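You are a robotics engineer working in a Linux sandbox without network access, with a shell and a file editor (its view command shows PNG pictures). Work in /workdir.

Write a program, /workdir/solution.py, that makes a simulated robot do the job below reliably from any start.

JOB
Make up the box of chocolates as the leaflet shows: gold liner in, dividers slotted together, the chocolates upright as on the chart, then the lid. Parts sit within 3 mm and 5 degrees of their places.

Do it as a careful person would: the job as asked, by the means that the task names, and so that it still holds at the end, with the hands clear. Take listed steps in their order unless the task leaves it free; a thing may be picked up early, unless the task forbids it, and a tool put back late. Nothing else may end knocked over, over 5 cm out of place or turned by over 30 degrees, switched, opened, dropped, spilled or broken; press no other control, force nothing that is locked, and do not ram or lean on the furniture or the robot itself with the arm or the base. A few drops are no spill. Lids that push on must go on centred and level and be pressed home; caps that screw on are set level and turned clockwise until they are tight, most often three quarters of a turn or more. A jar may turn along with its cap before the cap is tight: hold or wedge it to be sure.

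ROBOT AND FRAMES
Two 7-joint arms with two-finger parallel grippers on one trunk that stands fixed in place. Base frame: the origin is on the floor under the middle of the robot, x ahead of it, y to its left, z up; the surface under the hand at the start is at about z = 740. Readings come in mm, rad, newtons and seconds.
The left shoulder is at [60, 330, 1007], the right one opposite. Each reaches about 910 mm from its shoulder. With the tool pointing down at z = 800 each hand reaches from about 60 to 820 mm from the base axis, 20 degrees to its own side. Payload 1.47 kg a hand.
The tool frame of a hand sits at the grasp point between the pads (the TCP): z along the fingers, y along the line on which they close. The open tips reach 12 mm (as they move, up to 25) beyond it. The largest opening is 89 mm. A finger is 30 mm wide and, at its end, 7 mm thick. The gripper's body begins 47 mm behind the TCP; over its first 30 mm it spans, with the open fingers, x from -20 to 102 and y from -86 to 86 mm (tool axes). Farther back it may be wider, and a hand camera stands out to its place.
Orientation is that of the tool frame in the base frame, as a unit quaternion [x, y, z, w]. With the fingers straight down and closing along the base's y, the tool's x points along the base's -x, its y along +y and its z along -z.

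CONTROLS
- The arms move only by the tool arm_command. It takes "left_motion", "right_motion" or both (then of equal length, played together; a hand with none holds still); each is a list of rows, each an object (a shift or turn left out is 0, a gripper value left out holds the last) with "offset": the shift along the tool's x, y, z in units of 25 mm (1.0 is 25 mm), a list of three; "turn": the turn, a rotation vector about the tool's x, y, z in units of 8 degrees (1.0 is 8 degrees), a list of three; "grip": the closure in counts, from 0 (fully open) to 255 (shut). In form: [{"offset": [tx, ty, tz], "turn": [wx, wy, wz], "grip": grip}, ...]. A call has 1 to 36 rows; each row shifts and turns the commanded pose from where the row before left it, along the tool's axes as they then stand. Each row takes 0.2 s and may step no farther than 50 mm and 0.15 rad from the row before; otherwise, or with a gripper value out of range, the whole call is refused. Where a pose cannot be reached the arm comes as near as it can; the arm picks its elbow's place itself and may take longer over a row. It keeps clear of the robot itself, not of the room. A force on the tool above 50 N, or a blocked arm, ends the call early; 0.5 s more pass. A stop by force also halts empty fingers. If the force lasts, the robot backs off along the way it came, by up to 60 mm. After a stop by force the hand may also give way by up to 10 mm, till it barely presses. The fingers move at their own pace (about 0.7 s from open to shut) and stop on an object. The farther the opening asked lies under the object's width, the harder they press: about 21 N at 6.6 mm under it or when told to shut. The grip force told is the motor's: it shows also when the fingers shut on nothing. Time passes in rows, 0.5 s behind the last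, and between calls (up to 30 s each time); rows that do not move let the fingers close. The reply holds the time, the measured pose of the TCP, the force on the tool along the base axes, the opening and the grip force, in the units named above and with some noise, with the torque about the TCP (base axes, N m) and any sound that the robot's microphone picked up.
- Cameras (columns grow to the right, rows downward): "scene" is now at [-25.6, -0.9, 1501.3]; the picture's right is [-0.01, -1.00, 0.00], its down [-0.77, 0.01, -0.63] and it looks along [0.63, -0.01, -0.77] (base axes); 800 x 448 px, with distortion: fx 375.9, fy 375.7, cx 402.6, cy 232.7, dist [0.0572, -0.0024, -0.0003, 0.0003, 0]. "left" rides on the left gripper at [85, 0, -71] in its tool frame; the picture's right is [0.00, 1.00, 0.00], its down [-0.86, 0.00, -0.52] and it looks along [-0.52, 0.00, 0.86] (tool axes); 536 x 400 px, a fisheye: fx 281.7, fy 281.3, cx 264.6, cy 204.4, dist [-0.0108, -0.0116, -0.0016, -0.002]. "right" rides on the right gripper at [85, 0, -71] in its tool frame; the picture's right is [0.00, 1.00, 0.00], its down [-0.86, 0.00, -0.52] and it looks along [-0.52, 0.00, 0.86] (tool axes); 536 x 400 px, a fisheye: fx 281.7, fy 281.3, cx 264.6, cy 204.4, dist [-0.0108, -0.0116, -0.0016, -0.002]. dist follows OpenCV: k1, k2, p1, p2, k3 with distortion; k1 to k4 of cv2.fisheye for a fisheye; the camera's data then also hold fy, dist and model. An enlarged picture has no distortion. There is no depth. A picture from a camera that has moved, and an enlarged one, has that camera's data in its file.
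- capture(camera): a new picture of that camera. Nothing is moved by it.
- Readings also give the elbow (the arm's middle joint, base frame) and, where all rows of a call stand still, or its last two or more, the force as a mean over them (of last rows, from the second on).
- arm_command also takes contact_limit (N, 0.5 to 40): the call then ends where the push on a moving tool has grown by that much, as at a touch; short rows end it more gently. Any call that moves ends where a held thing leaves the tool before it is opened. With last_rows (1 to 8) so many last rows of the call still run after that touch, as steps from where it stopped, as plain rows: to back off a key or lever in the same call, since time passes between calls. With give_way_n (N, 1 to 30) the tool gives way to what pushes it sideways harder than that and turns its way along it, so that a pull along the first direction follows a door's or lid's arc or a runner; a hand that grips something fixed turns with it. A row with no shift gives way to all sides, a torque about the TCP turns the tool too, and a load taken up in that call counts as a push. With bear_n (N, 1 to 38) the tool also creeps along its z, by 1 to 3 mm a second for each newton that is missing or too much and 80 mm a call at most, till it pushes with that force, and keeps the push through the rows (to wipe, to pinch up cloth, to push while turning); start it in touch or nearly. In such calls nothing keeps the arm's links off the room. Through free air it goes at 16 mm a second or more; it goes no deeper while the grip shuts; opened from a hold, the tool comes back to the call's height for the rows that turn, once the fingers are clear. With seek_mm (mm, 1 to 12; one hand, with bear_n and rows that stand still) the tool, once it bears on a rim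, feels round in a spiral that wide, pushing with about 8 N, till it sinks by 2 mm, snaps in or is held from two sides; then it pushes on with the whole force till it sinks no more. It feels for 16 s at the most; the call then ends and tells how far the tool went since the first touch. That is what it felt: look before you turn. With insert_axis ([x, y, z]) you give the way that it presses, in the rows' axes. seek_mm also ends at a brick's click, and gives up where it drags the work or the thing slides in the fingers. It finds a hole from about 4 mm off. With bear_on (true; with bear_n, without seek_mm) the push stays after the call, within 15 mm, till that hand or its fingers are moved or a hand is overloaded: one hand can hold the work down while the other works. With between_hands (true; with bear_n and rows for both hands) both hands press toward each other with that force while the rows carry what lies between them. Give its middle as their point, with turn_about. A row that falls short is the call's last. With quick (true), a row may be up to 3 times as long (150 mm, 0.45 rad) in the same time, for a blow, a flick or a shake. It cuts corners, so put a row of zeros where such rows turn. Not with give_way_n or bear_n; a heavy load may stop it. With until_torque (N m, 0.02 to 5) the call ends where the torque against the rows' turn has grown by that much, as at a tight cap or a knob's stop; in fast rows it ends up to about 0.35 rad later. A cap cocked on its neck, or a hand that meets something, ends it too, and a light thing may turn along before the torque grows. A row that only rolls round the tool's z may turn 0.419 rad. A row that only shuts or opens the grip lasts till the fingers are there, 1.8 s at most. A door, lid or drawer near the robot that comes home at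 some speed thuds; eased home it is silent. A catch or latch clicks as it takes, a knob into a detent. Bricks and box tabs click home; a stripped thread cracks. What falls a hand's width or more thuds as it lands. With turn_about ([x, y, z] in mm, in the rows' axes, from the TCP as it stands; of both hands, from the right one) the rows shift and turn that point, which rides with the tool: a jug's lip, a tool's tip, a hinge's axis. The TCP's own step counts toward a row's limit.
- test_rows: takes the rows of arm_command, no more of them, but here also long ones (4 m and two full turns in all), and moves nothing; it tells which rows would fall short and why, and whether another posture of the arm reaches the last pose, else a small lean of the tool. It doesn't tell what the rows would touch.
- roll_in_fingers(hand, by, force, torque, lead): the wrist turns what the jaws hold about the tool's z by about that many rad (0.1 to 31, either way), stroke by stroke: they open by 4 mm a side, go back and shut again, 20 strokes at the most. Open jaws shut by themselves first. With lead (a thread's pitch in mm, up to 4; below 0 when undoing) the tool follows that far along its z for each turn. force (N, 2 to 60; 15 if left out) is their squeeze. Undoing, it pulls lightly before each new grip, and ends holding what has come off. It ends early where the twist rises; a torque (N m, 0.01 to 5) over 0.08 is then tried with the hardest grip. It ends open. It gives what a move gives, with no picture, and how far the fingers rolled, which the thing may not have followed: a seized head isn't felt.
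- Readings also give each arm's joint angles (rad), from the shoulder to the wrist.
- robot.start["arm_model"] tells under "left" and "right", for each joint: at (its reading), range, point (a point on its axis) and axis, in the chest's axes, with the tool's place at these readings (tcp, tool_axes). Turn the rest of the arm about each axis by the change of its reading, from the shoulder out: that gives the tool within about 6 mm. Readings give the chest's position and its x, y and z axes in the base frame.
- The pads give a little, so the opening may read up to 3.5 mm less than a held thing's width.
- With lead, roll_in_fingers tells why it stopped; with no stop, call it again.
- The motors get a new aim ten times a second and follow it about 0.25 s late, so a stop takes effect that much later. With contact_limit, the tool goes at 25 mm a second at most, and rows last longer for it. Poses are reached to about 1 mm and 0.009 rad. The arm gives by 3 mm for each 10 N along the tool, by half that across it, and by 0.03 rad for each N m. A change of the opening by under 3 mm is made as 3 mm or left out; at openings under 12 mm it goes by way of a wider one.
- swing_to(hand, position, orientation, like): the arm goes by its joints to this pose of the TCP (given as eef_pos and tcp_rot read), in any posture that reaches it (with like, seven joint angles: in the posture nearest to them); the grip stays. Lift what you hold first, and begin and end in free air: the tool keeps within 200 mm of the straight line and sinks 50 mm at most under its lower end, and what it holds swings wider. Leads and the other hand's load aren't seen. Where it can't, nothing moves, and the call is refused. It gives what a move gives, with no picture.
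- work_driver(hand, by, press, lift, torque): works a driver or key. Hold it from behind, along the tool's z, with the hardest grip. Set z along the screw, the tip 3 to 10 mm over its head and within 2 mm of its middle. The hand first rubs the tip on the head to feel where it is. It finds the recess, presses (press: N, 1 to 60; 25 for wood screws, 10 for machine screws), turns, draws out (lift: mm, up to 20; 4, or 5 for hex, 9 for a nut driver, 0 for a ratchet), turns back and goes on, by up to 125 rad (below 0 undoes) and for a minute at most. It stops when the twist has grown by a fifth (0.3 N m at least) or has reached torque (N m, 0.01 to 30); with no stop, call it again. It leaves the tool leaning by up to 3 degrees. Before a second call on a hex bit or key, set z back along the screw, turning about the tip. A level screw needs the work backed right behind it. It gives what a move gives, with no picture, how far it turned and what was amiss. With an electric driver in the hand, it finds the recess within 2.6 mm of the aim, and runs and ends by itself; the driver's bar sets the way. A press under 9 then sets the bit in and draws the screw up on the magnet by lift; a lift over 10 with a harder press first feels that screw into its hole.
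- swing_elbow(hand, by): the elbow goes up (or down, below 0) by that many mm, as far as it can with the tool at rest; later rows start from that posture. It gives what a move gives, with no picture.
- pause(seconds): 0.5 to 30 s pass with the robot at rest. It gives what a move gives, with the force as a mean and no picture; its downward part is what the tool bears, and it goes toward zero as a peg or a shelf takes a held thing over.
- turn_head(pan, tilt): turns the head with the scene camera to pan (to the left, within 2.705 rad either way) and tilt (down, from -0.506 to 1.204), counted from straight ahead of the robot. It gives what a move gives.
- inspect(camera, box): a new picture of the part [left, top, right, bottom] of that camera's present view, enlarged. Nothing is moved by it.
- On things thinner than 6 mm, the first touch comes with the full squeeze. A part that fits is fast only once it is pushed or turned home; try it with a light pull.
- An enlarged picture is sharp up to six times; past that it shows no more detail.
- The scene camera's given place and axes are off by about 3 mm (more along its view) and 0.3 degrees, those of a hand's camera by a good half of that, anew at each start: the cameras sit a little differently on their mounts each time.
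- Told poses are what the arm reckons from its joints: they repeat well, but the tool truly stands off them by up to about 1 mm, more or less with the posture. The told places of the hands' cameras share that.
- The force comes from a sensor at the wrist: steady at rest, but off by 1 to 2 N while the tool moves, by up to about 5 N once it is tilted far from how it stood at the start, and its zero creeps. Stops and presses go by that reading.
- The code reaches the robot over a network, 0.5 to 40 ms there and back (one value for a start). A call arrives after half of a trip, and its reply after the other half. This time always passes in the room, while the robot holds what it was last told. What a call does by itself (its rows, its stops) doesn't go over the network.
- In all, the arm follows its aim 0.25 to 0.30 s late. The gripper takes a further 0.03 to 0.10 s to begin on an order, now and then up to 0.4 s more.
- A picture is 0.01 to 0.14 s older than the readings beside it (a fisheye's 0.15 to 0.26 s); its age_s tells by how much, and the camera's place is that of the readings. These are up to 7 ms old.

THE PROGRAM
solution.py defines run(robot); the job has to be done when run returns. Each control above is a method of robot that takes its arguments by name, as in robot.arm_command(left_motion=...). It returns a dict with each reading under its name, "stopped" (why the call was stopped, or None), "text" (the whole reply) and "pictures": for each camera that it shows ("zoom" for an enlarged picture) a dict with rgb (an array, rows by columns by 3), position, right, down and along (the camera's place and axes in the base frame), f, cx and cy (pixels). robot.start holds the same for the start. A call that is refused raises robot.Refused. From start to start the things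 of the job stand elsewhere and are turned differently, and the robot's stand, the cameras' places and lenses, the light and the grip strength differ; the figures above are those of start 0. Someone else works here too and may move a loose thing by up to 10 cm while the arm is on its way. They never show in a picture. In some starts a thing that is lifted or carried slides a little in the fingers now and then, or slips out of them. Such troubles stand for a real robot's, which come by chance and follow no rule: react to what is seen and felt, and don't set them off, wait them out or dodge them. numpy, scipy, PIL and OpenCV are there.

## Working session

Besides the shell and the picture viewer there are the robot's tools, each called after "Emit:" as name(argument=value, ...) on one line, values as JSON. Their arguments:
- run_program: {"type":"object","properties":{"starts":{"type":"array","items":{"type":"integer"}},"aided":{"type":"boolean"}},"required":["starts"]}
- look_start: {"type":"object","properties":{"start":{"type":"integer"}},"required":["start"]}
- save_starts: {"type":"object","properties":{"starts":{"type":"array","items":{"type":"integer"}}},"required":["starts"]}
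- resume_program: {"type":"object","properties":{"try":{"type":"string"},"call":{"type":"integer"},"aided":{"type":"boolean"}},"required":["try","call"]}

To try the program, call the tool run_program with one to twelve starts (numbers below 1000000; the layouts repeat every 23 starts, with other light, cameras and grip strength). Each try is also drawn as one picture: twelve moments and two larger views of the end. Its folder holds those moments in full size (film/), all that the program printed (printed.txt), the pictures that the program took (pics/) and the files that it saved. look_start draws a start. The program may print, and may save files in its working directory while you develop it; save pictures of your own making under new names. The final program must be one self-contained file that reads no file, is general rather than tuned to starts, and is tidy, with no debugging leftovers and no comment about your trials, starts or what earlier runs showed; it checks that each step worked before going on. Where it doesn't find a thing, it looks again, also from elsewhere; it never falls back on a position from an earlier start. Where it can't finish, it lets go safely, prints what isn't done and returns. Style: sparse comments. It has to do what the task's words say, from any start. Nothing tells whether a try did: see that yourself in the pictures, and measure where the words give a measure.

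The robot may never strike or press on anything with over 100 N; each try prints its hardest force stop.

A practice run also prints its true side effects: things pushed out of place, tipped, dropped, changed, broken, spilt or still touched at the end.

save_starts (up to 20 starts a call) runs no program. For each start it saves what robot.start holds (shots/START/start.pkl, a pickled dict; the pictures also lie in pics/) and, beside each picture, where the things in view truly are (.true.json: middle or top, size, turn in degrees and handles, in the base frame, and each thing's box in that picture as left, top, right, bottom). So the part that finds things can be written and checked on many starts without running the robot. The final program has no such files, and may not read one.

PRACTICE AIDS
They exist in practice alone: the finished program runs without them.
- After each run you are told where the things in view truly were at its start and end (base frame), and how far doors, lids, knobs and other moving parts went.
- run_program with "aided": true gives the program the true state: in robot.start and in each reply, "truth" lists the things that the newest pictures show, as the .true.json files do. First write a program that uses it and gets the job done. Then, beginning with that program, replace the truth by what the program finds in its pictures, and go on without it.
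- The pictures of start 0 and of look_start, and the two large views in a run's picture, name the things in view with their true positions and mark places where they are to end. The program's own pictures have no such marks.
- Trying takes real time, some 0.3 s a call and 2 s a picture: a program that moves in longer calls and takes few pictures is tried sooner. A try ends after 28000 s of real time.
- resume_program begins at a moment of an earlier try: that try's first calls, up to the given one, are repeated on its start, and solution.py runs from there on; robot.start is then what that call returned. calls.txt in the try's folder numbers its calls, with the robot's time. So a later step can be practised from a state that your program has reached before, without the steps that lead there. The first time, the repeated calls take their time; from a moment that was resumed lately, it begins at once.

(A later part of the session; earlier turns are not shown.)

```bash
cd /workdir; cat src/a_geom.py src/b_fit.py
```

```text
"""Makes up the box of chocolates: liner, dividers, chocolates as on the chart, lid."""
import contextlib
import functools

import cv2
import numpy as np
from scipy import ndimage, optimize, spatial
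from scipy.spatial.transform import Rotation

HANDS = ('left', 'right')
X, Y, Z = np.eye(3)
RANDOM = np.random.default_rng(1)


class Trouble(Exception):
    """A step that did not come off."""


# ---------------------------------------------------------------- geometry

def unit(v):
    v = np.asarray(v, float)
    return v / np.maximum(np.linalg.norm(v, axis=-1, keepdims=True), 1e-12)


def pose(p=(0, 0, 0), turn=(0, 0, 0)):
    """A 4 x 4 pose from a place and a rotation vector or matrix."""
    T = np.eye(4)
    turn = np.array(turn, float)
    T[:3, :3] = turn if turn.ndim == 2 else cv2.Rodrigues(turn)[0]
    T[:3, 3] = p
    return T


def inv(T):
    return np.linalg.inv(T)


def apply(T, points):
    return np.asarray(points, float) @ T[:3, :3].T + T[:3, 3]


def shifted(T, by):
    return pose(by) @ T


def turned(T, turn, about):
    return pose(about, turn) @ pose(-np.asarray(about, float)) @ T


def rotvec(T):
    return Rotation.from_matrix(T[:3, :3]).as_rotvec()


def gap(A, B):
    """Distance (mm) and angle (rad) between two poses."""
    return np.linalg.norm(A[:3, 3] - B[:3, 3]), np.linalg.norm(rotvec(inv(A) @ B))


def yaw_of(T):
    return np.arctan2(T[1, 0], T[0, 0])


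def angle(a, b):
    return np.arccos(np.clip(unit(a) @ unit(b), -1, 1))


def heading(yaw):
    return np.array([np.cos(yaw), np.sin(yaw), 0.0])


def corners(lo, hi):
    return np.array([[x, y, z] for x in (lo[0], hi[0]) for y in (lo[1], hi[1]) for z in (lo[2], hi[2])], float)


HALF_TURN = pose(turn=np.pi * Z)
DOWN = pose(turn=np.pi * Y)


# ---------------------------------------------------------------- shapes

class Shape:
    """Blocks (low and high corner) that make up a thing, and the edges that show on it."""

    def __init__(self, blocks, edges=(), colour=None, piece=12.0):
        self.blocks = np.array(blocks, float)
        self.lo, self.hi = self.blocks[:, 0].min(0), self.blocks[:, 1].max(0)
        self.corners = corners(self.lo, self.hi)
        self.edges, self.colour = np.array(edges, float).reshape(-1, 2, 3), colour
        points = []
        for a, b in self.edges:
            count = max(1, round(np.linalg.norm(b - a) / piece))
            points += [a + np.outer((i + np.linspace(0.14, 0.86, 8)) / count, b - a) for i in range(count)]
        self.points = np.array(points)

    def hit(self, T, origin, rays, grow=0.0):
        """How far along each ray the thing begins."""
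        o = apply(inv(T), origin)
        d = (rays @ T[:3, :3])[..., None, :]
        d = np.where(abs(d) < 1e-9, 1e-9, d)
        a, b = (self.blocks[:, 0] - grow - o) / d, (self.blocks[:, 1] + grow - o) / d
        near, far = np.minimum(a, b).max(-1), np.maximum(a, b).min(-1)
        return np.where((near < far) & (near > 0), near, np.inf).min(-1)

    def distance(self, T, points):
        p = apply(inv(T), points)[..., None, :]
        d = np.maximum(self.blocks[:, 0] - p, p - self.blocks[:, 1])
        return (np.linalg.norm(np.maximum(d, 0), axis=-1) + np.minimum(d.max(-1), 0)).min(-1)


def ring(a, b, z):
    c = [(-a, -b, z), (a, -b, z), (a, b, z), (-a, b, z)]
    return [(c[i], c[(i + 1) % 4]) for i in range(4)]


def tray(length, width, height, wall, floor):
    a, b = length / 2, width / 2
    blocks = [((-a, -b, 0), (a, b, floor)),
              ((-a, -b, 0), (a, wall - b, height)), ((-a, b - wall, 0), (a, b, height)),
              ((-a, -b, 0), (wall - a, b, height)), ((a - wall, -b, 0), (a, b, height))]
    return blocks, (ring(a, b, height) + ring(a - wall, b - wall, height)
                    + ring(a, b, 0) + ring(a - wall, b - wall, floor))


def slab(lo, hi):
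    c = corners(lo, hi)
    return [(lo, hi)], [(c[i], c[i | k]) for i in range(8) for k in (1, 2, 4) if not i & k]


def skin(blocks, spacing):
    """Points on the faces of blocks."""
    points = []
    for lo, hi in np.array(blocks, float):
        grid = np.stack(np.meshgrid(*[np.linspace(a, b, int((b - a) / spacing) + 2) for a, b in zip(lo, hi)]), -1)
        points.append(grid[((grid == lo) | (grid == hi)).any(-1)])
    return np.vstack(points)


def tip_reach(opening):
    """How far the finger tips lie beyond the TCP."""
    return np.sqrt(55 ** 2 - (opening / 2 - 9.2) ** 2) - 29.5


def gripper(opening):
    w, t = opening / 2, tip_reach(opening)
    blocks = [((-22, -52 - w / 2, -80), (22, 52 + w / 2, -43)), ((-40, -46, -150), (40, 46, -66))]
    for s in (-1, 1):
        for x, y0, y1, z0, z1 in ((16, w, w + 7, t - 45, t), (14, w, w + 13, t - 45, t - 17),
                                  (18, w + 2, w + 20, t - 60, t - 42), (18, w / 2 + 2, w / 2 + 32, -60, t - 52)):
            blocks.append(((-x, min(s * y0, s * y1), z0), (x, max(s * y0, s * y1), z1)))
    return Shape(blocks)


@functools.cache
def hand_points(opening):
    """Points all over the hand, with its camera and wrist; all but the fingers are drawn a little large."""
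    w = opening / 2
    body = [((-25, -62 - 0.6 * w, -82), (25, 62 + 0.6 * w, -40)), ((20, -36, -115), (107, 36, -44)),
            ((-46, -50, -290), (46, 50, -66))]
    return np.vstack([skin(gripper(opening).blocks[2:], 4.0), skin(body, 8.0)])


def finger_tips(opening):
    """The fingers' ends with the edges that make their outline in the hand's camera."""
    w, t = opening / 2, tip_reach(opening)
    blocks, edges = [], []
    for s in (-1, 1):
        for x0, x1, y0, y1, z in ((-14.6, 15, w, w + 2, t - 2.7), (-15, 15.8, w + 2, w + 7, t - 3.8)):
            blocks.append(((x0, min(s * y0, s * y1), t - 45), (x1, max(s * y0, s * y1), z)))
        edges += [((12, s * w, t - 2.7), (-12, s * w, t - 2.7)), ((-14.6, s * w, t - 5.7), (-14.6, s * w, t - 35)),
                  ((15.8, s * (w + 7), t - 5), (15.8, s * (w + 7), t - 16)),
                  ((15.8, s * (w + 2.8), t - 3.8), (15.8, s * (w + 6.4), t - 3.8))]
    return Shape(blocks, edges, colour=(-0.33, -0.33, -0.33), piece=5.0)


# ---------------------------------------------------------------- pictures

def lens(cam, local):
    """Pixels of points given in the camera's axes, with the lens's distortion."""
    x, y, z = np.moveaxis(local, -1, 0)
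    k = cam['dist']
    if cam['model'] == 'fisheye':
        r = np.maximum(np.hypot(x, y), 1e-9)
        t = np.arctan2(r, z)
        g = t * (1 + k[0] * t ** 2 + k[1] * t ** 4 + k[2] * t ** 6 + k[3] * t ** 8) / r
    else:
        r2 = (x * x + y * y) / z ** 2
        g = (1 + k[0] * r2 + k[1] * r2 ** 2) / z
    return np.stack([cam['f'] * g * x + cam['cx'], cam['fy'] * g * y + cam['cy']], -1)


def camera_pose(cam):
    u, _, v = np.linalg.svd(np.stack([cam['right'], cam['down'], cam['along']], 1))
    return pose(cam['position'], u @ v)


class View:
    """An enlarged (undistorted) picture; screens are the shapes and poses of what the hand has before it."""

    def __init__(self, picture, T, screens=()):
        self.rgb = picture['rgb'].astype(np.float32)
        self.f, self.centre = picture['f'], np.array([picture['cx'], picture['cy']])
        self.size = np.array(self.rgb.shape[1::-1])
        self.T, self.screens = T, screens

    @property
    def place(self):
        return self.T[:3, 3]

    def move(self, change):
        self.T, self.screens = change @ self.T, [(shape, change @ T) for shape, T in self.screens]

    def local(self, points):
        return (np.asarray(points, float) - self.place) @ self.T[:3, :3]

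    def project(self, points):
        p = self.local(points)
        return self.f * p[..., :2] / np.maximum(p[..., 2:], 1.0) + self.centre

    def rays(self, uv):
        d = (np.asarray(uv, float) - self.centre) / self.f
        return np.concatenate([d, np.ones_like(d[..., :1])], -1) @ self.T[:3, :3].T

    def at_height(self, uv, z):
        d = self.rays(uv)
        return self.place + d * (z - self.place[2]) / d[..., 2:]

    def inside(self, uv, margin=3):
        return ((uv > margin) & (uv < self.size - 1 - margin)).all(-1)

    def hidden(self, points, grow=2.0):
        covered = np.zeros(np.shape(points)[:-1], bool)
        for shape, T in self.screens:
            covered |= shape.hit(T, self.place, points - self.place, grow) < 1
        return covered

    def sample(self, uv, image=None):
        image = self.rgb if image is None else image
        grid = np.asarray(uv, np.float32).reshape(-1, uv.shape[-2], 2)
        out = cv2.remap(image, grid, None, cv2.INTER_LINEAR, borderMode=cv2.BORDER_REPLICATE)
        return out.reshape(uv.shape[:-1] + image.shape[2:])


def tint(rgb, colour):
    """How strongly a colour tends to that of a material; the light's colour only adds a constant."""
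    return np.log(rgb + 12) @ np.array(colour, np.float32)


# ---------------------------------------------------------------- fitting a shape's edges to pictures

class Edges:
    """The contrast across each visible piece of a shape's edges, and how a change of pose moves the piece."""

    def __init__(self, view, shape, T, pivot, others, reach):
        points = apply(T, shape.points)
        uv = view.project(points)
        rays = points - view.place
        seen = view.inside(uv) & (shape.hit(T, view.place, rays, -0.12) > 0.999) & ~view.hidden(points, 1.0 + reach / 3)
        for other, place, margin in others:
            seen &= other.hit(place, view.place, rays, margin) > 0.999
        run = uv[:, -1] - uv[:, 0]
        keep = (seen.sum(1) >= 5) & (np.linalg.norm(run, axis=1) > 2)
        self.count = int(keep.sum())
        if not self.count:
            return
        uv, seen = uv[keep], seen[keep]
        normal = unit(run[keep] @ [[0, 1], [-1, 0]])
        mid = (points[keep] * seen[..., None]).sum(1) / seen.sum(1)[:, None]
        self.uv = view.project(mid)
        slope = np.stack([((view.project(mid + 0.01 * d) - self.uv) * normal).sum(1) for d in pivot[:3, :3].T], 1) / 0.01
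        self.scale = np.linalg.norm(slope, axis=1)
        slope /= self.scale[:, None]
        self.jacobian = np.hstack([slope, np.cross(apply(inv(pivot), mid), slope)])
        self.step = reach / 30
        offsets = np.arange(-30, 31) * self.step
        across = uv[:, :, None] + (self.scale[:, None] * offsets)[:, None, :, None] * normal[:, None, None]
        pixel = 1 / np.median(self.scale)
        blur = max(0.6, 0.7 * self.step / pixel)
        profile = view.sample(across, cv2.GaussianBlur(view.rgb, (0, 0), blur))
        profile = (profile * seen[..., None, None]).sum(1) / seen.sum(1)[:, None, None]
        width = 2.5 * np.hypot(blur, 0.7) / (self.scale[:, None] * self.step)
        self.contrast = np.linalg.norm(np.gradient(profile, axis=1), axis=2) * width / (profile.mean((1, 2))[:, None] + 30)
        sides = [np.isfinite(shape.hit(T, view.place, view.rays(self.uv + s * normal * self.scale[:, None])))
                 for s in (-0.3, 0.3)]
        outline = sides[1].astype(int) - sides[0]
        rise = np.gradient(tint(profile, shape.colour), axis=1) * width * outline[:, None]
        self.score = self.contrast / (self.contrast + 0.2) + (1 + 2 * (reach > 7)) * rise / (abs(rise) + 0.3)

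    def nearest(self, spread):
        """Offset (mm) and strength of the picture's edge beside each piece."""
        c = self.contrast
        peak = (c[:, 1:-1] > c[:, :-2]) & (c[:, 1:-1] >= c[:, 2:])
        weight = peak * c[:, 1:-1] * np.exp(-0.5 * (np.arange(-29, 30) * self.step / spread) ** 2)
        i, rows = weight.argmax(1) + 1, np.arange(self.count)
        a, b, d = c[rows, i - 1], c[rows, i], c[rows, i + 1]
        offset = (i - 30 + np.clip(0.5 * (a - d) / np.minimum(a - 2 * b + d, -1e-9), -1, 1)) * self.step
        return offset, np.where(weight.max(1) > 0, b / (b + 0.15), 0)


def search(found, spread, size, count=1200):
    """The change of pose that scores best, from ever tighter samples round the best so far."""
    score, jacobian = np.vstack([e.score for e in found]), np.vstack([e.jacobian for e in found])
    step, rows = found[0].step, np.arange(len(score))
    tries = RANDOM.normal(size=(2 * count, 6)) * spread * 1.2
    for width, keep in ((0.45, 80), (0.3, 50), (0.2, 25), (0.12, 10), (0.07, 1)):
        width *= size
        soft = ndimage.grey_dilation(score, structure=-0.3 * (np.arange(-8, 9)[None] * step / width) ** 2)
        at = np.clip(tries @ jacobian.T / step + 30, 0, 59.999)
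        low = at.astype(int)
        value = (soft[rows, low] * (1 + low - at) + soft[rows, low + 1] * (at - low)).sum(1)
        best = tries[np.argsort(0.25 * ((tries / spread) ** 2).sum(1) - value)[:keep]]
        shape = np.linalg.cholesky(np.linalg.inv(jacobian.T @ jacobian / len(rows) / width ** 2 * 6 + np.diag(spread ** -2)))
        tries = np.vstack([best, RANDOM.choice(best, count) + RANDOM.normal(size=(count, 6)) * RANDOM.random((count, 1)) @ shape.T])
    return best[0]


def fit(views, shape, start, spread, others=(), pivot=None):
    """Fits a shape's pose. spread: how unsure its place (mm) and turn (rad) are, in its own frame or the pivot's.
    Returns the pose and the share of its edges that the pictures bear out."""
    first = pivot = start if pivot is None else pivot
    offset = inv(pivot) @ start
    loose = spread = np.array(spread, float)
    levers = np.append(np.ones(3), [np.linalg.norm(np.cross(apply(offset, shape.corners), d), axis=1).max() for d in (X, Y, Z)])

    def edges(reach):
        found = [Edges(view, shape, pivot @ offset, pivot, others, reach) for view in views]
        return [e for e in found if e.count]

    while True:
        size = (loose * levers).max()
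        found = edges(max(3.5 * size, 2.0))
        if sum(e.count for e in found) < 4:
            return start, 0.0
        change = search(found, loose, size)
        pivot = pivot @ pose(change[:3], change[3:])
        if size < 0.6:
            break
        loose = np.minimum(loose, 0.42 * size / levers)
    for near in (0.45, 0.3, 0.3):
        found = edges(1.5)
        if not found:
            return start, 0.0
        jacobian = np.vstack([e.jacobian for e in found])
        noise = np.concatenate([np.maximum(0.12, 0.4 / e.scale) for e in found])
        aside, strength = np.hstack([e.nearest(np.maximum(near, 1 / np.median(e.scale))) for e in found])
        moved = inv(first) @ pivot
        moved = np.concatenate([moved[:3, 3], rotvec(moved)])
        change = np.zeros(6)
        for _ in range(5):
            miss = (aside - jacobian @ change) / noise
            weight = strength / (1 + miss ** 2 / 2) ** 2 / noise ** 2 / 2
            change = np.linalg.solve((jacobian.T * weight) @ jacobian + np.diag(spread ** -2),
                                     jacobian.T @ (weight * aside) - moved / spread ** 2)
        pivot = pivot @ pose(change[:3], change[3:])
    return pivot @ offset, float(np.mean((abs(miss) < 3) & (strength > 0.3)))


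def sure_fit(views, shape, start, spread, others=(), pivot=None):
    """The same, tried again from nearer and farther as long as the result is doubtful."""
    T, quality = fit(views, shape, start, spread, others, pivot)
    for wider in (0.3, 1, 2, 0.6, 3, 3, 5):
        if quality < 0.92:
            first = fit(views, shape, start, np.multiply(spread, wider), others, pivot)
            moved = None if pivot is None else first[0] @ inv(start) @ pivot
            again = max(fit(views, shape, first[0], np.multiply(spread, 0.5), others, moved), first, key=lambda result: result[1])
            T, quality = again if again[1] > quality + (0.06 if wider > 1 else 0.01) else (T, quality)
    return T, quality
```

```bash
cd /workdir; cat src/b_parts.py src/b_sweet.py
```

```text
# ---------------------------------------------------------------- the parts

RED, GOLD, PINK, WHITE, WOOD = (1, -1, 0), (-1, 1.25, -0.25), (0.6, -1, 0.4), (-0.5, 0, 0.5), (1.2, 0.5, -1.7)
OVER = pose(18 * Z, np.pi * X)


def divider(length, slots, colour, flip=False):
    """A strip with slots in its top or (flip) bottom edge. Its short edges count thrice: they alone place it lengthwise."""
    half = length / 2
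    blocks, edges = [((-half, -1, 0), (half, 1, 9))], ring(half, 1, 0)
    edges += [((x, y, 0), (x, y, 18)) for x in (-half, half) for y in (-1, 1)]
    edges += [((x + side, y, 9), (x + side, y, 15)) for x in slots for side in (-1.5, 1.5) for y in (-1, 1)]
    for a, b in np.reshape([-half, *np.add.outer(slots, [-1.5, 1.5]).ravel(), half], (-1, 2)):
        blocks.append(((a, -1, 9), (b, 1, 15)))
        a, b = a + 1.5 * (a > -half), b - 1.5 * (b < half)
        blocks.append(((a, -1, 15), (b, 1, 18)))
        edges += [np.add(edge, (a + b) / 2 * X) for edge in ring((b - a) / 2, 1, 18)]
    edges += 2 * [(p, q) for p, q in edges if p[1] != q[1]]
    T = OVER if flip else np.eye(4)
    shape = Shape(np.sort(apply(T, blocks), 1), apply(T, edges), colour)
    shape.slots = apply(T, [(x, 0, z) for x in slots for z in (12, 14, 16)])
    return shape


def liner():
    blocks, edges = tray(170, 128, 20.7, 1.72, 2.1)
    for x in (-80.8, 80.8):
        for y in (-23.5, -18.5, 18.5, 23.5):
            blocks.append(((x - 2.5, y - 1, 0), (x + 2.5, y + 1, 18)))
            edges += [np.add(edge, (x, y, 0)) for edge in ring(2.5, 1, 18)]
    return Shape(blocks, edges, GOLD)


def lid():
    blocks, edges = slab((-89, -68, 0), (89, 68, 21))
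    for s in (-1, 1):
        for side in (-7, 7):
            edges += [((s * 35, side, 21.1), (s * 88, side, 21.1)), ((side, s * 12, 21.1), (side, s * 67, 21.1))]
    return Shape(blocks + [((-31, -9.5, 21), (31, 9.5, 39))], edges, RED)


BOX, LINER, LID = Shape(*tray(178, 135.8, 13.8, 2.76, 3.6), RED), liner(), lid()
LONG, SHORT = divider(165, (-42, 0, 42), WHITE), divider(123, (-21, 21), PINK, True)
BOARD = Shape(*slab((-170, -430, 0), (170, 430, 8)), WOOD, piece=24)
RACK, LEAFLET = Shape([((-46, -52, -5), (46, 112, 7))]), Shape([((0, -218, 0), (8, 218, 303))])
CHART = Shape([((-93, -67, -2), (93, 67, 0))])
SWEET = Shape([((-a, -b, -10.5), (a, b, 11.5)) for a, b in ((13.5, 6), (11, 11), (6, 13.5))])

TABLE, CELL = 740.0, 2.0
MAP = np.stack(np.meshgrid(np.arange(200, 1100, CELL), np.arange(-660, 660, CELL), [756.0], indexing='ij'), -1)[:, :, 0]


def cells(points):
    index = np.rint((np.asarray(points)[..., :2] - MAP[0, 0, :2]) / CELL).astype(int)
    return tuple(np.moveaxis(np.clip(index, 0, np.array(MAP.shape[:2]) - 1), -1, 0))


def room(heights, points):
    return (points[:, 2] - heights[cells(points)]).min()


class Thing:
    def __init__(self, shape, T, name=''):
        self.shape, self.pose, self.name = shape, T, name

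    @property
    def place(self):
        return self.pose[:3, 3]

    @property
    def middle(self):
        return apply(self.pose, (self.shape.lo + self.shape.hi) / 2)

    @property
    def tilt(self):
        return angle(self.pose[:3, 2], Z)

    def outline(self, grow=0.0):
        return apply(self.pose, corners(self.shape.lo - grow, self.shape.hi + grow))

    def top(self):
        """A map of the thing's height."""
        heights = np.zeros(MAP.shape[:2])
        i, j = cells(self.outline(1.0))
        part = np.s_[i.min():i.max() + 1, j.min():j.max() + 1]
        sky = self.place + 1e6 * Z
        heights[part] = np.maximum(sky[2] - 0.3 - self.shape.hit(self.pose, sky, unit(MAP[part] - sky), 0.3), 0)
        return heights


# ---------------------------------------------------------------- the pose and kind of a chocolate

# Colours as (log red/green, log green/blue, log brightness beside its surroundings), with their spreads.
BROWN, CREAM = ((0.27, 0.25, -0.72), (0.11, 0.12, 0.36)), ((0.13, 0.25, 0.15), (0.08, 0.11, 0.3))
GLARE, BLEACHED = ((0.13, 0.11, -0.25), (0.07, 0.07, 0.3)), ((0.0, 0.05, 0.2), (0.07, 0.08, 0.2))
DOMES = {'raspberry': (((1.15, 0.03, 0.0), (0.27, 0.14, 0.4)), 0.1), 'white': (CREAM, 0.0),
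         'green tea': (((-0.1, 0.75, -0.1), (0.11, 0.17, 0.4)), 0.0), 'dark': (BROWN, 0.3),
         'gold foil': (((0.3, 1.0, 0.0), (0.11, 0.24, 0.5)), 0.05),
         'strawberry': (((0.52, -0.06, 0.1), (0.13, 0.13, 0.35)), 0.2)}
KINDS = list(DOMES)
HEIGHT = 21.0
FAINT_EDGE, RARE_COLOUR, SURE = 0.06, 0.4, 2.9


def hues(rgb):
    light = np.log(rgb + 12)
    return np.stack([light[..., 0] - light[..., 1], light[..., 1] - light[..., 2], light.max(-1)], -1)


def density(colours, middle, spread):
    return np.exp(-0.5 * (((colours - np.float32(middle)) / np.float32(spread)) ** 2).sum(-1)) / (15.75 * np.prod(spread))


def density_like(colours, samples):
    """How common each colour is among the samples, or among these in shadow."""
    cell = np.array([0.028, 0.028, 0.12])
    counts = np.zeros((72, 72, 32))
    index = np.clip((colours.reshape(-1, 3) + [0.4, 0.5, 2.4]) / cell, 0, np.array(counts.shape) - 1)
    for shade, share in ((0, 0.6), (3, 0.27), (5, 0.13)):
        at = np.maximum(np.rint(index[samples.ravel()]).astype(int) - [0, 0, shade], 0)
        np.add.at(counts, tuple(at.T), share / max(len(at), 1) / cell.prod())
    return ndimage.map_coordinates(ndimage.gaussian_filter(counts, 1.0), index.T, order=1).reshape(samples.shape)


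@functools.cache
def outlines(depth):
    """For each angle (3 degrees apart) between a chocolate's axis and the way to the camera, as complex numbers:
    its whole outline, that of the part in front (dome or cup), and where the second stands apart from the first."""
    circle = np.exp(2j * np.pi * np.arange(40) / 40)
    cup = [(11.5, -10.5), (14.0, 1.1)]
    dome = [(12.85 * np.cos(a), 2.5 + 7.8 * np.sin(a)) for a in np.radians(np.arange(-10, 90, 10))]

    def hull(rings, a):
        r, z = np.array(rings).T[..., None]
        x, y = r * circle.real, r * circle.imag
        p = (x * np.cos(a) + z * np.sin(a) + 1j * y) * depth / (depth + x * np.sin(a) - z * np.cos(a))
        p = p.ravel()[cv2.convexHull(np.float32([p.real.ravel(), p.imag.ravel()]).T.copy(), returnPoints=False)[:, 0]]
        p = np.append(p, p[0])
        way = np.append(0, np.cumsum(abs(np.diff(p))))
        return np.interp(np.linspace(0, way[-1], 48, endpoint=False), way, p)

    angles = np.radians(np.arange(0, 181, 3))
    whole = np.array([hull(cup + dome, a) for a in angles])
    front = np.array([hull(dome if a < np.pi / 2 else cup, a) for a in angles])
    side = unit_complex(np.roll(whole, -1, 1) - whole)[:, None]
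    inside = ((front[:, :, None] - whole[:, None]) * side.conj()).imag.min(2)
    return whole, front, np.clip(inside / 1.5, 0, 1)


def unit_complex(z):
    return z / np.maximum(abs(z), 1e-9)


class Patch:
    """The part of a picture round a chocolate, seen straight on, with its edges and colours."""
    PIXEL, SIZE = 0.4, 140

    def __init__(self, view, centre):
        self.place, self.depth = view.place, np.linalg.norm(centre - view.place)
        along = unit(centre - view.place)
        right = unit(np.cross(view.T[:3, 1], along))
        self.axes = np.stack([right, np.cross(along, right), along], 1)
        grid = (np.arange(self.SIZE) - (self.SIZE - 1) / 2) * self.PIXEL
        points = centre + grid[None, :, None] * right + grid[:, None, None] * self.axes[:, 1]
        uv = view.project(points)
        scale = view.f / self.depth
        rgb = view.sample(uv, cv2.GaussianBlur(view.rgb, (0, 0), max(0.5, 0.2 * scale)))
        seen = view.inside(uv, 0) & ~np.kron(view.hidden(points[1::4, 1::4], 1.0), np.ones((4, 4), bool))
        colours, radius = hues(rgb), np.hypot(grid[:, None], grid)
        self.share = view.inside(uv, 0)[radius < 16].mean()
        around = seen & (abs(radius - 23) < 4)
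        colours[..., 2] -= np.median(colours[around, 2]) if around.any() else 5.0
        cream = density(colours, *CREAM)
        brown = density(colours, *BROWN)
        parts = [brown, 0.75 * brown + 0.25 * density(colours, *GLARE)]
        parts += [density(colours, *colour) * (1 - trim) + cream * trim for colour, trim in DOMES.values()]
        parts[2 + KINDS.index('white')] += 0.25 * density(colours, *BLEACHED) * (rgb.max(-1) > 225)
        gy, gx = np.gradient(cv2.GaussianBlur(np.log(rgb + 12), (0, 0), 1.0), axis=(0, 1))
        steep = (gx * gx + gy * gy).sum(-1)
        weight = seen / (steep + (FAINT_EDGE * min(1.0, 0.3 * scale + 0.2)) ** 2)
        self.lines = np.float32(np.stack([(gx * gx - gy * gy).sum(-1) * weight, 2 * (gx * gy).sum(-1) * weight, seen], -1))
        ground = np.minimum(density_like(colours, around), 20)[..., None]
        odds = np.log((np.stack(parts, -1) + RARE_COLOUR) / (ground + RARE_COLOUR))
        # Only its cream stripes tell a dark dome from the cup.
        ridges = cv2.morphologyEx(np.float32(np.log(rgb[..., 1] + 12)), cv2.MORPH_TOPHAT, np.ones((7, 7)))
        stripes = cv2.GaussianBlur(np.clip(ridges / 0.4 - 0.5, 0, 1) * np.clip(colours[..., 1] / 0.08 - 1, 0, 1), (0, 0), 5)
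        sharp = np.clip(2.5 * scale - 3, 0, 1)
        odds[..., 2 + KINDS.index('dark')] += (3.5 * sharp * (np.minimum(stripes / 0.16, 1) - 0.5)
                                               + 2.5 * (1 - sharp) * (np.minimum(steep * weight, 0.8) - 0.45))
        self.sums = np.float32(np.cumsum(odds * seen[..., None], 1) - odds * seen[..., None] / 2) * self.PIXEL
        self.outlines = outlines(round(1.1 ** round(np.log(self.depth) / np.log(1.1))))

    def blur(self, mm):
        self.maps = [cv2.GaussianBlur(self.lines, (0, 0), mm / self.PIXEL) * np.float32([1 + mm, 1 + mm, 1]),
                     self.sums[..., :4].copy(), self.sums[..., 4:].copy()]

    def trace(self, line):
        """Along a closed line: how well each piece lies on an edge, and the sums of the odds within it."""
        step = (np.roll(line, -1, 1) - np.roll(line, 1, 1)) / 2
        uv = np.float32(np.stack([line.real, line.imag], -1) / self.PIXEL + (self.SIZE - 1) / 2)
        lines, *sums = [cv2.remap(m, uv, None, cv2.INTER_LINEAR, borderMode=cv2.BORDER_REPLICATE) for m in self.maps]
        across = -step ** 2 / abs(step)
        on = across.real * lines[..., 0] + across.imag * lines[..., 1] - 0.3 * abs(step) * lines[..., 2]
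        return on, np.einsum('ij,ijk->ik', step.imag, np.concatenate(sums, -1))

    def score(self, centres, axes):
        """For each pose: how well it lies on the edges, and how well the colours suit each kind."""
        c, a = (centres - self.place) @ self.axes, axes @ self.axes
        facing = -(a * unit(c)).sum(1)
        a = a + facing[:, None] * unit(c)
        index = np.rint(np.degrees(np.arccos(np.clip(facing, -1, 1))) / 3).astype(int)
        turn, middle = [(v * self.depth / c[:, 2])[:, None] for v in (unit_complex(a[:, 0] + 1j * a[:, 1]), c[:, 0] + 1j * c[:, 1])]
        whole, front, apart = (table[index] for table in self.outlines)
        (outer, whole), (inner, front) = self.trace(middle + turn * whole), self.trace(middle + turn * front)
        colour = np.where(index[:, None] < 30, front[:, 2:] + (whole - front)[:, :1], front[:, 1:2] + (whole - front)[:, 2:])
        return (outer.sum(1) + (inner * apart).sum(1)) / 90, colour / 600


class Chocolate(Thing):
    def __init__(self, centre, axis=Z, kind=None, quality=0.0):
        super().__init__(SWEET, pose(centre, unit(np.cross(Z, axis) + 1e-9 * X) * angle(Z, axis)), 'chocolate')
        self.kind, self.quality = kind, quality

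    def seen_apart(self, other, views):
        """How far another chocolate lies from the line of sight to this one."""
        eye = np.mean([view.place for view in views], 0)
        return np.linalg.norm(np.cross(other.place - eye, unit(self.place - eye)))


def fit_chocolate(views, centre, spread, axis=None, lean=0.2, count=700):
    """Fits a chocolate near centre (spread: mm along x, y, z); with no axis given it may lie any way."""
    patches = [Patch(view, centre) for view in views if view.inside(view.project(centre), -15 * view.f / view.local(centre)[2])]
    if not patches:
        return Chocolate(centre)
    shown = max(sum(patch.share for patch in patches), 0.8)
    spread = np.array(spread, float)
    centres = centre + RANDOM.normal(size=(2 * count, 3)) * spread
    if axis is None:
        draw = RANDOM.random((2 * count, 1))
        axes = unit(RANDOM.normal(size=centres.shape) * (1 - Z * (draw > 0.6)) + 3 * Z * (draw < 0.25))
    else:
        axes = unit(axis + lean * RANDOM.normal(size=centres.shape))
    for blur, keep in ((1.5, 60), (1.1, 40), (0.8, 25), (0.5, 15), (0.35, 10), (0.3, 6), (0.3, 1)):
        for patch in patches:
            patch.blur(blur)
        edge, colour = (np.sum(v, 0) / shown for v in zip(*[patch.score(centres, axes) for patch in patches]))
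        value = 3 * edge + colour.max(1)
        prior = 0.02 * (((centres - centre) / spread) ** 2).sum(1)
        if axis is None:
            prior += 1.2 * np.maximum(axes[:, 2], 0) ** 2 * (1 - axes[:, 2] ** 2)
        else:
            prior += 0.04 * (1 - axes @ axis) / lean ** 2
        order = np.argsort(prior - value)
        best = order[:keep]
        if keep > 1:
            # Blurred, one that lies looks much like one that stands, so both stay in the running.
            lying = axes[order, 2] < 0.3
            best = np.concatenate([order[lying][:keep // 2], order[~lying][:keep // 2]]) if axis is None else best
            parents = np.concatenate([best, RANDOM.choice(best, count)])
            noise = RANDOM.normal(size=(2, len(parents), 3)) * RANDOM.random((len(parents), 1)) * blur
            noise[:, :len(best)] = 0
            centres = centres[parents] + noise[0] * np.minimum(spread, [1.5, 1.5, 2.5])
            axes = unit(axes[parents] + noise[1] * min(lean, 0.25) * 1.5)
    i = best[0]
    second, first = np.sort(colour[i])[-2:]
    return Chocolate(centres[i], axes[i], KINDS[colour[i].argmax()] if first - second > 0.15 else None, value[i])


def distinct(fits, least, views):
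    """The good fits, without those that lie in line with a better one."""
    found = []
    for sweet in sorted(fits, key=lambda sweet: -sweet.quality):
        if sweet.quality > least and all(sweet.seen_apart(other, views) > 19 for other in found):
            found.append(sweet)
    return found
```

```bash
cd /workdir; cat src/b_table.py src/b_vstrip.py
```

```text
# ---------------------------------------------------------------- the table, seen from the head

def band(value, lo, hi, soft=0.06):
    return np.clip(np.minimum(value - lo, hi - value) / soft + 0.5, 0, 1)


def match(image, pattern, reach, yaws):
    """Where and at what yaw a pattern (a function of its own x and y) lies best on a map."""
    image = cv2.resize(np.float32(image), None, fx=0.5, fy=0.5, interpolation=cv2.INTER_AREA)
    u, v = np.mgrid[-reach:reach + 1:4, -reach:reach + 1:4]
    best = (-np.inf,)
    for yaw in yaws:
        kernel = np.float32(pattern(u * np.cos(yaw) + v * np.sin(yaw), v * np.cos(yaw) - u * np.sin(yaw)))
        response = cv2.filter2D(image, -1, kernel / np.maximum(kernel, 0).sum(), borderType=cv2.BORDER_CONSTANT)
        i, j = np.unravel_index(response.argmax(), response.shape)
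        best = max(best, (response[i, j], i, j, yaw))
    return MAP[2 * best[1], 2 * best[2]] + [1, 1, 0], best[3], best[0]


def oblong(length, width, border):
    def pattern(x, y):
        beyond = np.maximum(abs(x) - length / 2, abs(y) - width / 2)
        return np.where(beyond < 0, 1.0, -1.5 * (beyond < border))
    return pattern


def ribboned(x, y):
    return np.where(np.minimum(abs(x), abs(y)) < 4.5, -5.0, 1.0) * (abs(x) < 88) * (abs(y) < 66)


def barred(count):
    def pattern(x, y):
        bars = np.cos((y / 15 + count - 1) * np.pi) * (abs(y) < 15 * count + 8)
        return (bars - 0.3 * (abs(abs(y) - 15 * count - 15) < 6)) * (abs(x) < 60)
    return pattern


def smooth(image, mm):
    return cv2.GaussianBlur(np.float32(image), (0, 0), mm / CELL)


class Survey:
    """A map of the table made from enlarged pictures of the head's camera."""

    def __init__(self, views):
        self.views, self.eye = views, views[0].place
        self.rgb, best = np.zeros(MAP.shape, np.float32), np.zeros(MAP.shape[:2])
        for view in views:
            uv = view.project(MAP)
            margin = np.minimum(uv, view.size - 1 - uv).min(-1)
            rgb, shared = view.sample(uv, cv2.GaussianBlur(view.rgb, (0, 0), 1.0)), (margin > 0) & (best > 0)
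            if shared.sum() > 100:
                rgb *= np.median((self.rgb[shared] + 1) / (rgb[shared] + 1), 0)
            self.rgb[margin > best], best = rgb[margin > best], np.maximum(best, margin)
        self.colours = hues(self.rgb)
        self.colours -= np.median(self.colours[(best > 0) & (abs(self.colours[..., :2]).max(-1) < 0.25)], 0)
        self.red, self.yellow, self.light = np.moveaxis(self.colours, -1, 0)
        self.grey = band(self.red, -0.17, 0.11) * band(self.yellow, -0.25, 0.19)
        self.open = best > 12

    def seen_at(self, point, z):
        """The place of something at height z that shows at this point of the map."""
        return self.eye + (point - self.eye) * (z - self.eye[2]) / (point[2] - self.eye[2])

    def on_map(self, point):
        return self.seen_at(point, MAP[0, 0, 2])

    def covered(self, things, grow=0.0):
        mask = np.zeros(MAP[::2, ::2].shape[:2], bool)
        for thing in things:
            outline = apply(thing.pose, corners(thing.shape.lo - grow, thing.shape.hi + grow))
            outline = self.eye + (outline - self.eye) * (MAP[0, 0, 2] - self.eye[2]) / (outline[:, 2:] - self.eye[2])
            outline = np.int32(np.rint((outline[:, 1::-1] - MAP[0, 0, 1::-1]) / CELL / 2))
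            mask |= cv2.fillConvexPoly(np.zeros(mask.shape, np.uint8), cv2.convexHull(outline), 1) > 0
        return mask.repeat(2, 0).repeat(2, 1)

    def find_board(self):
        wood = band(self.red, 0.09, 0.36) * band(self.yellow, 0.17, 0.55)
        point, yaw, score = match(wood - self.grey, oblong(344, 860, 24), 520, np.radians(np.arange(-9, 10, 1.5)))
        if score < 0.5:
            raise Trouble("the wooden board doesn't show")
        T = pose(self.seen_at(point, TABLE + 6) - 6 * Z, yaw * Z)
        return fit(self.views, BOARD, T, [4, 4, 4, 0.005, 0.005, 0.01])[0]

    def furnish(self, board):
        """Adds the board, the chart on it and the leaflet that leans behind it."""
        self.board, self.leaflet = Thing(BOARD, board), Thing(LEAFLET, board @ pose(184 * X, 0.58 * Y))
        self.ground = np.maximum(self.board.top(), TABLE)
        paper = self.grey * ndimage.binary_erosion(self.covered([self.board]), iterations=4)
        point, yaw, score = match(paper, oblong(*(CHART.hi - CHART.lo)[:2], 10), 128, np.radians(np.arange(0, 180, 3)))
        if score > 0.3:
            self.ground = np.maximum(self.ground, Thing(CHART, pose(self.seen_at(point, TABLE + 10), yaw * Z)).top())
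        self.open &= ~self.covered([Thing(LEAFLET, self.leaflet.pose @ pose(35 * Z))])

    def clutter(self, things):
        """A map of heights for all that is neither bare table nor one of the things."""
        other = (smooth(self.grey, 2) < 0.5) & ~self.covered([self.board, self.leaflet], 8) & ~self.covered(things, 8)
        other = ndimage.grey_opening(ndimage.grey_closing(other | ~self.open & ~self.covered([self.leaflet]), 9), 5)
        depth = CELL * ndimage.distance_transform_edt(other)
        return np.maximum.reduce([self.ground, self.leaflet.top(), other * (TABLE + np.minimum(10 + 1.5 * depth, 45))])

    def rests(self, shape, point, yaw, ground):
        """The poses in which a flat-bottomed thing may lie there; over an edge it may tip or not."""
        spots = np.stack(np.meshgrid(*[np.linspace(shape.lo[i], shape.hi[i], 25) for i in (0, 1)], 0), -1).reshape(-1, 3)
        ground, planes = ground[cells(apply(pose(point, yaw * Z), spots))], []
        for weight in (0 * X, 25 * X, -25 * X, 25 * Y, -25 * Y):
            plane = optimize.linprog(weight + Z, -(spots + Z), -ground, bounds=(None, None)).x
            if all(abs(plane - other)[:2].max() > 0.02 for other in planes):
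                planes.append(plane)
        return [pose([*point[:2], c], yaw * Z) @ pose(turn=[b, -a, 0]) for a, b, c in planes]

    def find(self, shape, beside=(), over=()):
        """The pose of the box, the liner or the lid, which may lie over other things; None if it doesn't show."""
        if shape is LINER:
            image = band(self.yellow, 0.6, 2, 0.12) * band(self.red, 0.08, 0.55)
        else:
            image = band(self.red, 0.72, 2, 0.2)
        if shape is BOX:
            image = ndimage.grey_opening(image, 9) - 2 * (ndimage.grey_closing(image, 17) - image)
        size = shape.hi - shape.lo
        pattern = ribboned if shape is LID else oblong(size[0] + 4, size[1] + 4, 12)
        point, yaw, score = match(image * self.open * ~self.covered(beside), pattern, 132, np.radians(np.arange(0, 180, 3)))
        fits, rise = [], 20 if shape is LID else size[2] / 2
        for ground in [self.ground] + [np.maximum(self.ground, thing.top()) for thing in over]:
            for T in self.rests(shape, self.seen_at(point, TABLE + 6 + rise), yaw, ground):
                T[:2, 3] = self.seen_at(point, T[2, 3] + rise)[:2]
                fits.append(fit(self.views, shape, T, [4, 4, 0.5, 0.006, 0.006, 0.04]))
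        T, quality = max(fits, key=lambda result: result[1])
        if quality < 0.6:
            fits.append(sure_fit(self.views, shape, T, [3, 3, 2, 0.04, 0.04, 0.03]))
        T, quality = max(fits, key=lambda result: result[1])
        return T if score > 0.35 and quality > 0.5 else None

    def find_rack(self, count=3, beside=()):
        """The pose amid the so many pink dividers in the rack; the white ones lie along its y."""
        pink = band(self.red, 0.33, 0.85, 0.1) * band(self.yellow, -0.4, 0.12, 0.1)
        point, yaw, score = match(pink * self.open * ~self.covered(beside), barred(count), 92, np.radians(np.arange(0, 180, 3)))
        line = np.outer(np.arange(-78, 79, 2), X) + 60 * Y
        T = min((pose(point, turn * Z) for turn in (yaw, yaw + np.pi)), key=lambda T: self.yellow[cells(apply(T, line))].mean())
        T[:3, 3] = self.seen_at(point, self.ground[cells(point)] + 17) - 12 * Z
        return T if score > 0.4 else None

    def changes(self, before, gone, near):
        """Places, yaws and scores of straight edges that are new since a divider was taken from its place."""
        def edges(image):
            return np.linalg.norm(np.gradient(smooth(image, 1.5), axis=(0, 1)), axis=(0, -1))

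        def line(x, y):
            return np.exp(-y * y / 8) * np.where(abs(x) < half, 1.0, -1.0 * (abs(x) < half + 12))

        now, half = np.log(self.rgb + 12), gone.shape.hi[0]
        change = np.minimum(edges(now), edges(now - np.log(before.rgb + 12)))
        change = change / (change + 0.06) * self.open * ~self.covered([gone], 4) * (np.linalg.norm(MAP - near, axis=-1) < 330)
        for _ in range(3):
            point, yaw, score = match(change, line, 100, np.radians(np.arange(0, 180, 2)))
            yield point, yaw, score
            change *= ~self.covered([Thing(Shape([((-half, -22, 0), (half, 22, 1))]), pose(point, yaw * Z))])

    def blobs(self, things):
        """Places where a patch of a chocolate's colour and size has a dark cup on its near side."""
        coarse = np.uint8(np.clip(self.light[::2, ::2] * 70 + 128, 0, 255))
        light = self.light - (cv2.medianBlur(coarse, 15).repeat(2, 0).repeat(2, 1) - 128.0) / 70
        dark = np.clip(-2 * light - 0.4, 0, 1) * band(self.red, -0.1, 0.6, 0.2)
        cup = smooth(dark, 3)[cells(MAP + 17 * unit((self.eye - MAP) * [1, 1, 0]))]
        cup *= self.open & ~self.covered(things, 1)
        found, places = [], []
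        for kind, ((middle, spread), _) in DOMES.items():
            like = np.exp(-0.5 * (((self.colours[..., :2] + 0.05 - middle[:2]) / np.add(spread[:2], 0.08)) ** 2).sum(-1))
            like = smooth(like * (dark if kind == 'dark' else band(light, -0.05 if kind == 'white' else -0.6, 2, 0.4)), 6)
            value = cup * (like - (0.3 if kind == 'white' else 0.7) * smooth(like, 17))
            peaks = (value == ndimage.maximum_filter(value, 11)) & (value > 0.03)
            found += sorted(zip(value[peaks], map(tuple, MAP[peaks])), reverse=True)[:20]
        for _, point in sorted(found, reverse=True):
            if all(np.linalg.norm(point - other) > 9 for other in places):
                places.append(np.array(point))
        return places

    def find_chocolates(self, things, count):
        """All that surely are chocolates, and doubtful ones to make up the count."""
        fits = []
        for point in self.blobs(things):
            centre = self.seen_at(point, self.ground[cells(point)] + 14) - 3.5 * Z
            view = max(self.views, key=lambda v: np.minimum(v.project(centre), v.size - v.project(centre)).min())
            fits.append(fit_chocolate([view], centre, [3, 3, 0.5], Z, 0.15, 200))
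        return [Chocolate(sweet.place, Z, sweet.kind, sweet.quality)
                for rank, sweet in enumerate(distinct(fits, 2.2, self.views)) if rank < count or sweet.quality > SURE]


# ---------------------------------------------------------------- a divider that has strayed

def likeness(view, shape):
    """How much each pixel looks like a divider: pink, or whiter than what lies beside it."""
    rgb = cv2.GaussianBlur(view.rgb, (0, 0), 1.0)
    red, yellow, _ = np.moveaxis(hues(rgb), -1, 0)
    if shape is SHORT:
        return np.float32(band(red - yellow, 0.24, 1.4, 0.1) * band(red, 0.1, 1.05, 0.1) * band(yellow, -0.6, 0.08, 0.08))
    blue = np.log(rgb[..., 2] + 12)
    raised = blue - ndimage.grey_opening(blue, int(view.f / 6))
    return np.float32(np.clip(raised / 0.2 - 0.2, 0, 1) * band(red, -0.2, 0.2, 0.1) * band(yellow, -0.2, 0.24, 0.1))


def strip_lines(views, maps, half, near, sweep):
    """Lines in space, round a pose and turned from it by up to sweep, that have the divider's colour in all pictures."""
    steps = np.append(np.linspace(4 - half, half - 4, 14), [-half - 8, half + 8])
    weights = np.append(np.full(14, 1 / 14), [-0.1, -0.1])

    def points(lines):
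        yaw, rise = lines[:, 3] + yaw_of(near), lines[:, 4]
        along = np.stack([np.cos(yaw) * np.cos(rise), np.sin(yaw) * np.cos(rise), np.sin(rise)], 1)
        return (lines[:, :3] + near[:3, 3] * [1, 1, 0])[:, None] + steps[:, None] * along[:, None]

    def score(lines, blur):
        spots, least, count = points(lines), 1.0, 0
        for view, image in zip(views, maps):
            uv, width = view.project(spots), blur * view.f / 200
            seen = view.inside(uv)
            image = 0.8 * cv2.GaussianBlur(cv2.dilate(image, np.ones((int(2 * width) | 1,) * 2)), (0, 0), width / 2) \
                + 0.2 * cv2.GaussianBlur(image, (0, 0), view.f / 50)
            least, count = np.minimum(least, np.where(seen, view.sample(uv, image), 1)), count + seen
        return np.where(count > 1, least, 0.4 * least * count) @ weights - (spots[..., 2].min(1) < TABLE - 3)

    def apart(lines, values, distance, count):
        ends, kept = points(lines)[:, [0, 13]], []
        while len(kept) < count and values.max() > 0.3:
            kept.append(values.argmax())
            way, along = ends - ends[kept[-1]], unit(np.diff(ends[kept[-1]], axis=0)[0])
            way -= 0.85 * (way @ along)[..., None] * along
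            values = np.where(np.linalg.norm(way * [1, 1, 0.5], axis=2).max(1) < distance, 0, values)
        return lines[kept]

    lines = RANDOM.uniform([-70, -70, TABLE, -sweep, -0.3], [70, 70, TABLE + 50, sweep, 0.3], (30000, 5))
    for blur, count in ((8, 60), (5, 40), (3, 25), (1.5, 12), (1, 3)):
        best = apart(lines, score(lines, blur), 10, count)
        if not len(best):
            return []
        jitter = RANDOM.normal(size=(20000, 5)) * RANDOM.random((20000, 1)) * blur * [1.5, 1.5, 1.5, 0.012, 0.02]
        lines = np.vstack([best, RANDOM.choice(best, 20000) + jitter])
    return [pose(spots[:14].mean(0), (line[3] + yaw_of(near)) * Z) @ pose(turn=-line[4] * Y) for line, spots in zip(best, points(best))]


def slot_contrast(views, shape, T):
    """How much the slots differ from the card on both sides of them."""
    contrast, count = 0.0, 1e-6
    for view in views:
        points = apply(T, shape.slots + 5 * X * [[[-1]], [[0]], [[1]]])
        left, slot, right = np.log(view.sample(view.project(points)) + 12)
        seen = view.inside(view.project(points[1])) & ~view.hidden(points[1])
        contrast += seen @ np.minimum(*[np.linalg.norm(slot - side, axis=1) for side in (left, right)])
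        count += seen.sum()
    return contrast / count


def fit_strip(views, shape, lines, others):
    """Fits a divider that stands, leans or lies along one of the lines, and tells its long edges apart by the slots."""
    def judged(T, quality):
        seen, whole = (sum(Edges(view, shape, T, T, hiding, 1.5).count for view in views) for hiding in (others, ()))
        return T, quality * min(seen / (0.5 * whole + 1), 1)

    fits = []
    for line in lines[:1] + lines:
        for roll, drop in ((0, 8), (0, 0), (np.pi / 2, 0), (0.8, 2), (-0.8, 2)):
            T = line @ pose(RANDOM.normal(size=3) * [2, 1, 1] - drop * Z, roll * X)
            T = fit(views, shape, T @ pose(-9 * Z), [5, 4, 4, 0.3, 0.05, 0.05], others, T)[0]
            fits.append(judged(*fit(views, shape, T, [3, 1, 1, 0.1, 0.01, 0.01], others, T @ pose(9 * Z))))
        if max(quality for _, quality in fits) > 0.9:
            break
    T = max(fits, key=lambda result: result[1])[0]
    T = max((T, T @ OVER), key=lambda T: slot_contrast(views, shape, T))
    T, quality = judged(*sure_fit(views, shape, T, [2, 0.5, 0.5, 0.05, 0.005, 0.005], others, T @ pose(9 * Z)))
    return T, quality * min(0.6 + slot_contrast(views, shape, T), 1)


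def find_strip(views, shape, near, sweep, others, taken):
    """The pose of a divider that is none of those at the poses taken, and how sure it is; None if nothing is like one."""
    def rub_out(T):
        for view, image in zip(views, maps):
            outline = view.project(apply(T, corners(shape.lo - 1, shape.hi + 1)))
            patch = cv2.fillConvexPoly(np.zeros(image.shape, np.uint8), cv2.convexHull(np.int32(np.rint(outline))), 1) > 0
            image[patch] = np.minimum(image[patch], 0.3)

    def is_at(T, place):
        change = inv(place) @ T
        return (abs(apply(change, 9 * Z) - 9 * Z) < [40, 9, 4]).all() and abs(change[1, 1]) > 0.94

    maps, best = [likeness(view, shape) for view in views], (None, 0.0)
    for T in taken:
        rub_out(T)
    for _ in range(3):
        lines = strip_lines(views, maps, shape.hi[0], near, sweep)
        if not lines or best[1] > 0.85:
            break
        T, quality = fit_strip(views, shape, lines, others)
        if quality > best[1] and not any(is_at(T, place) for place in taken):
            best = (T, quality)
        rub_out(T)
    return best
```

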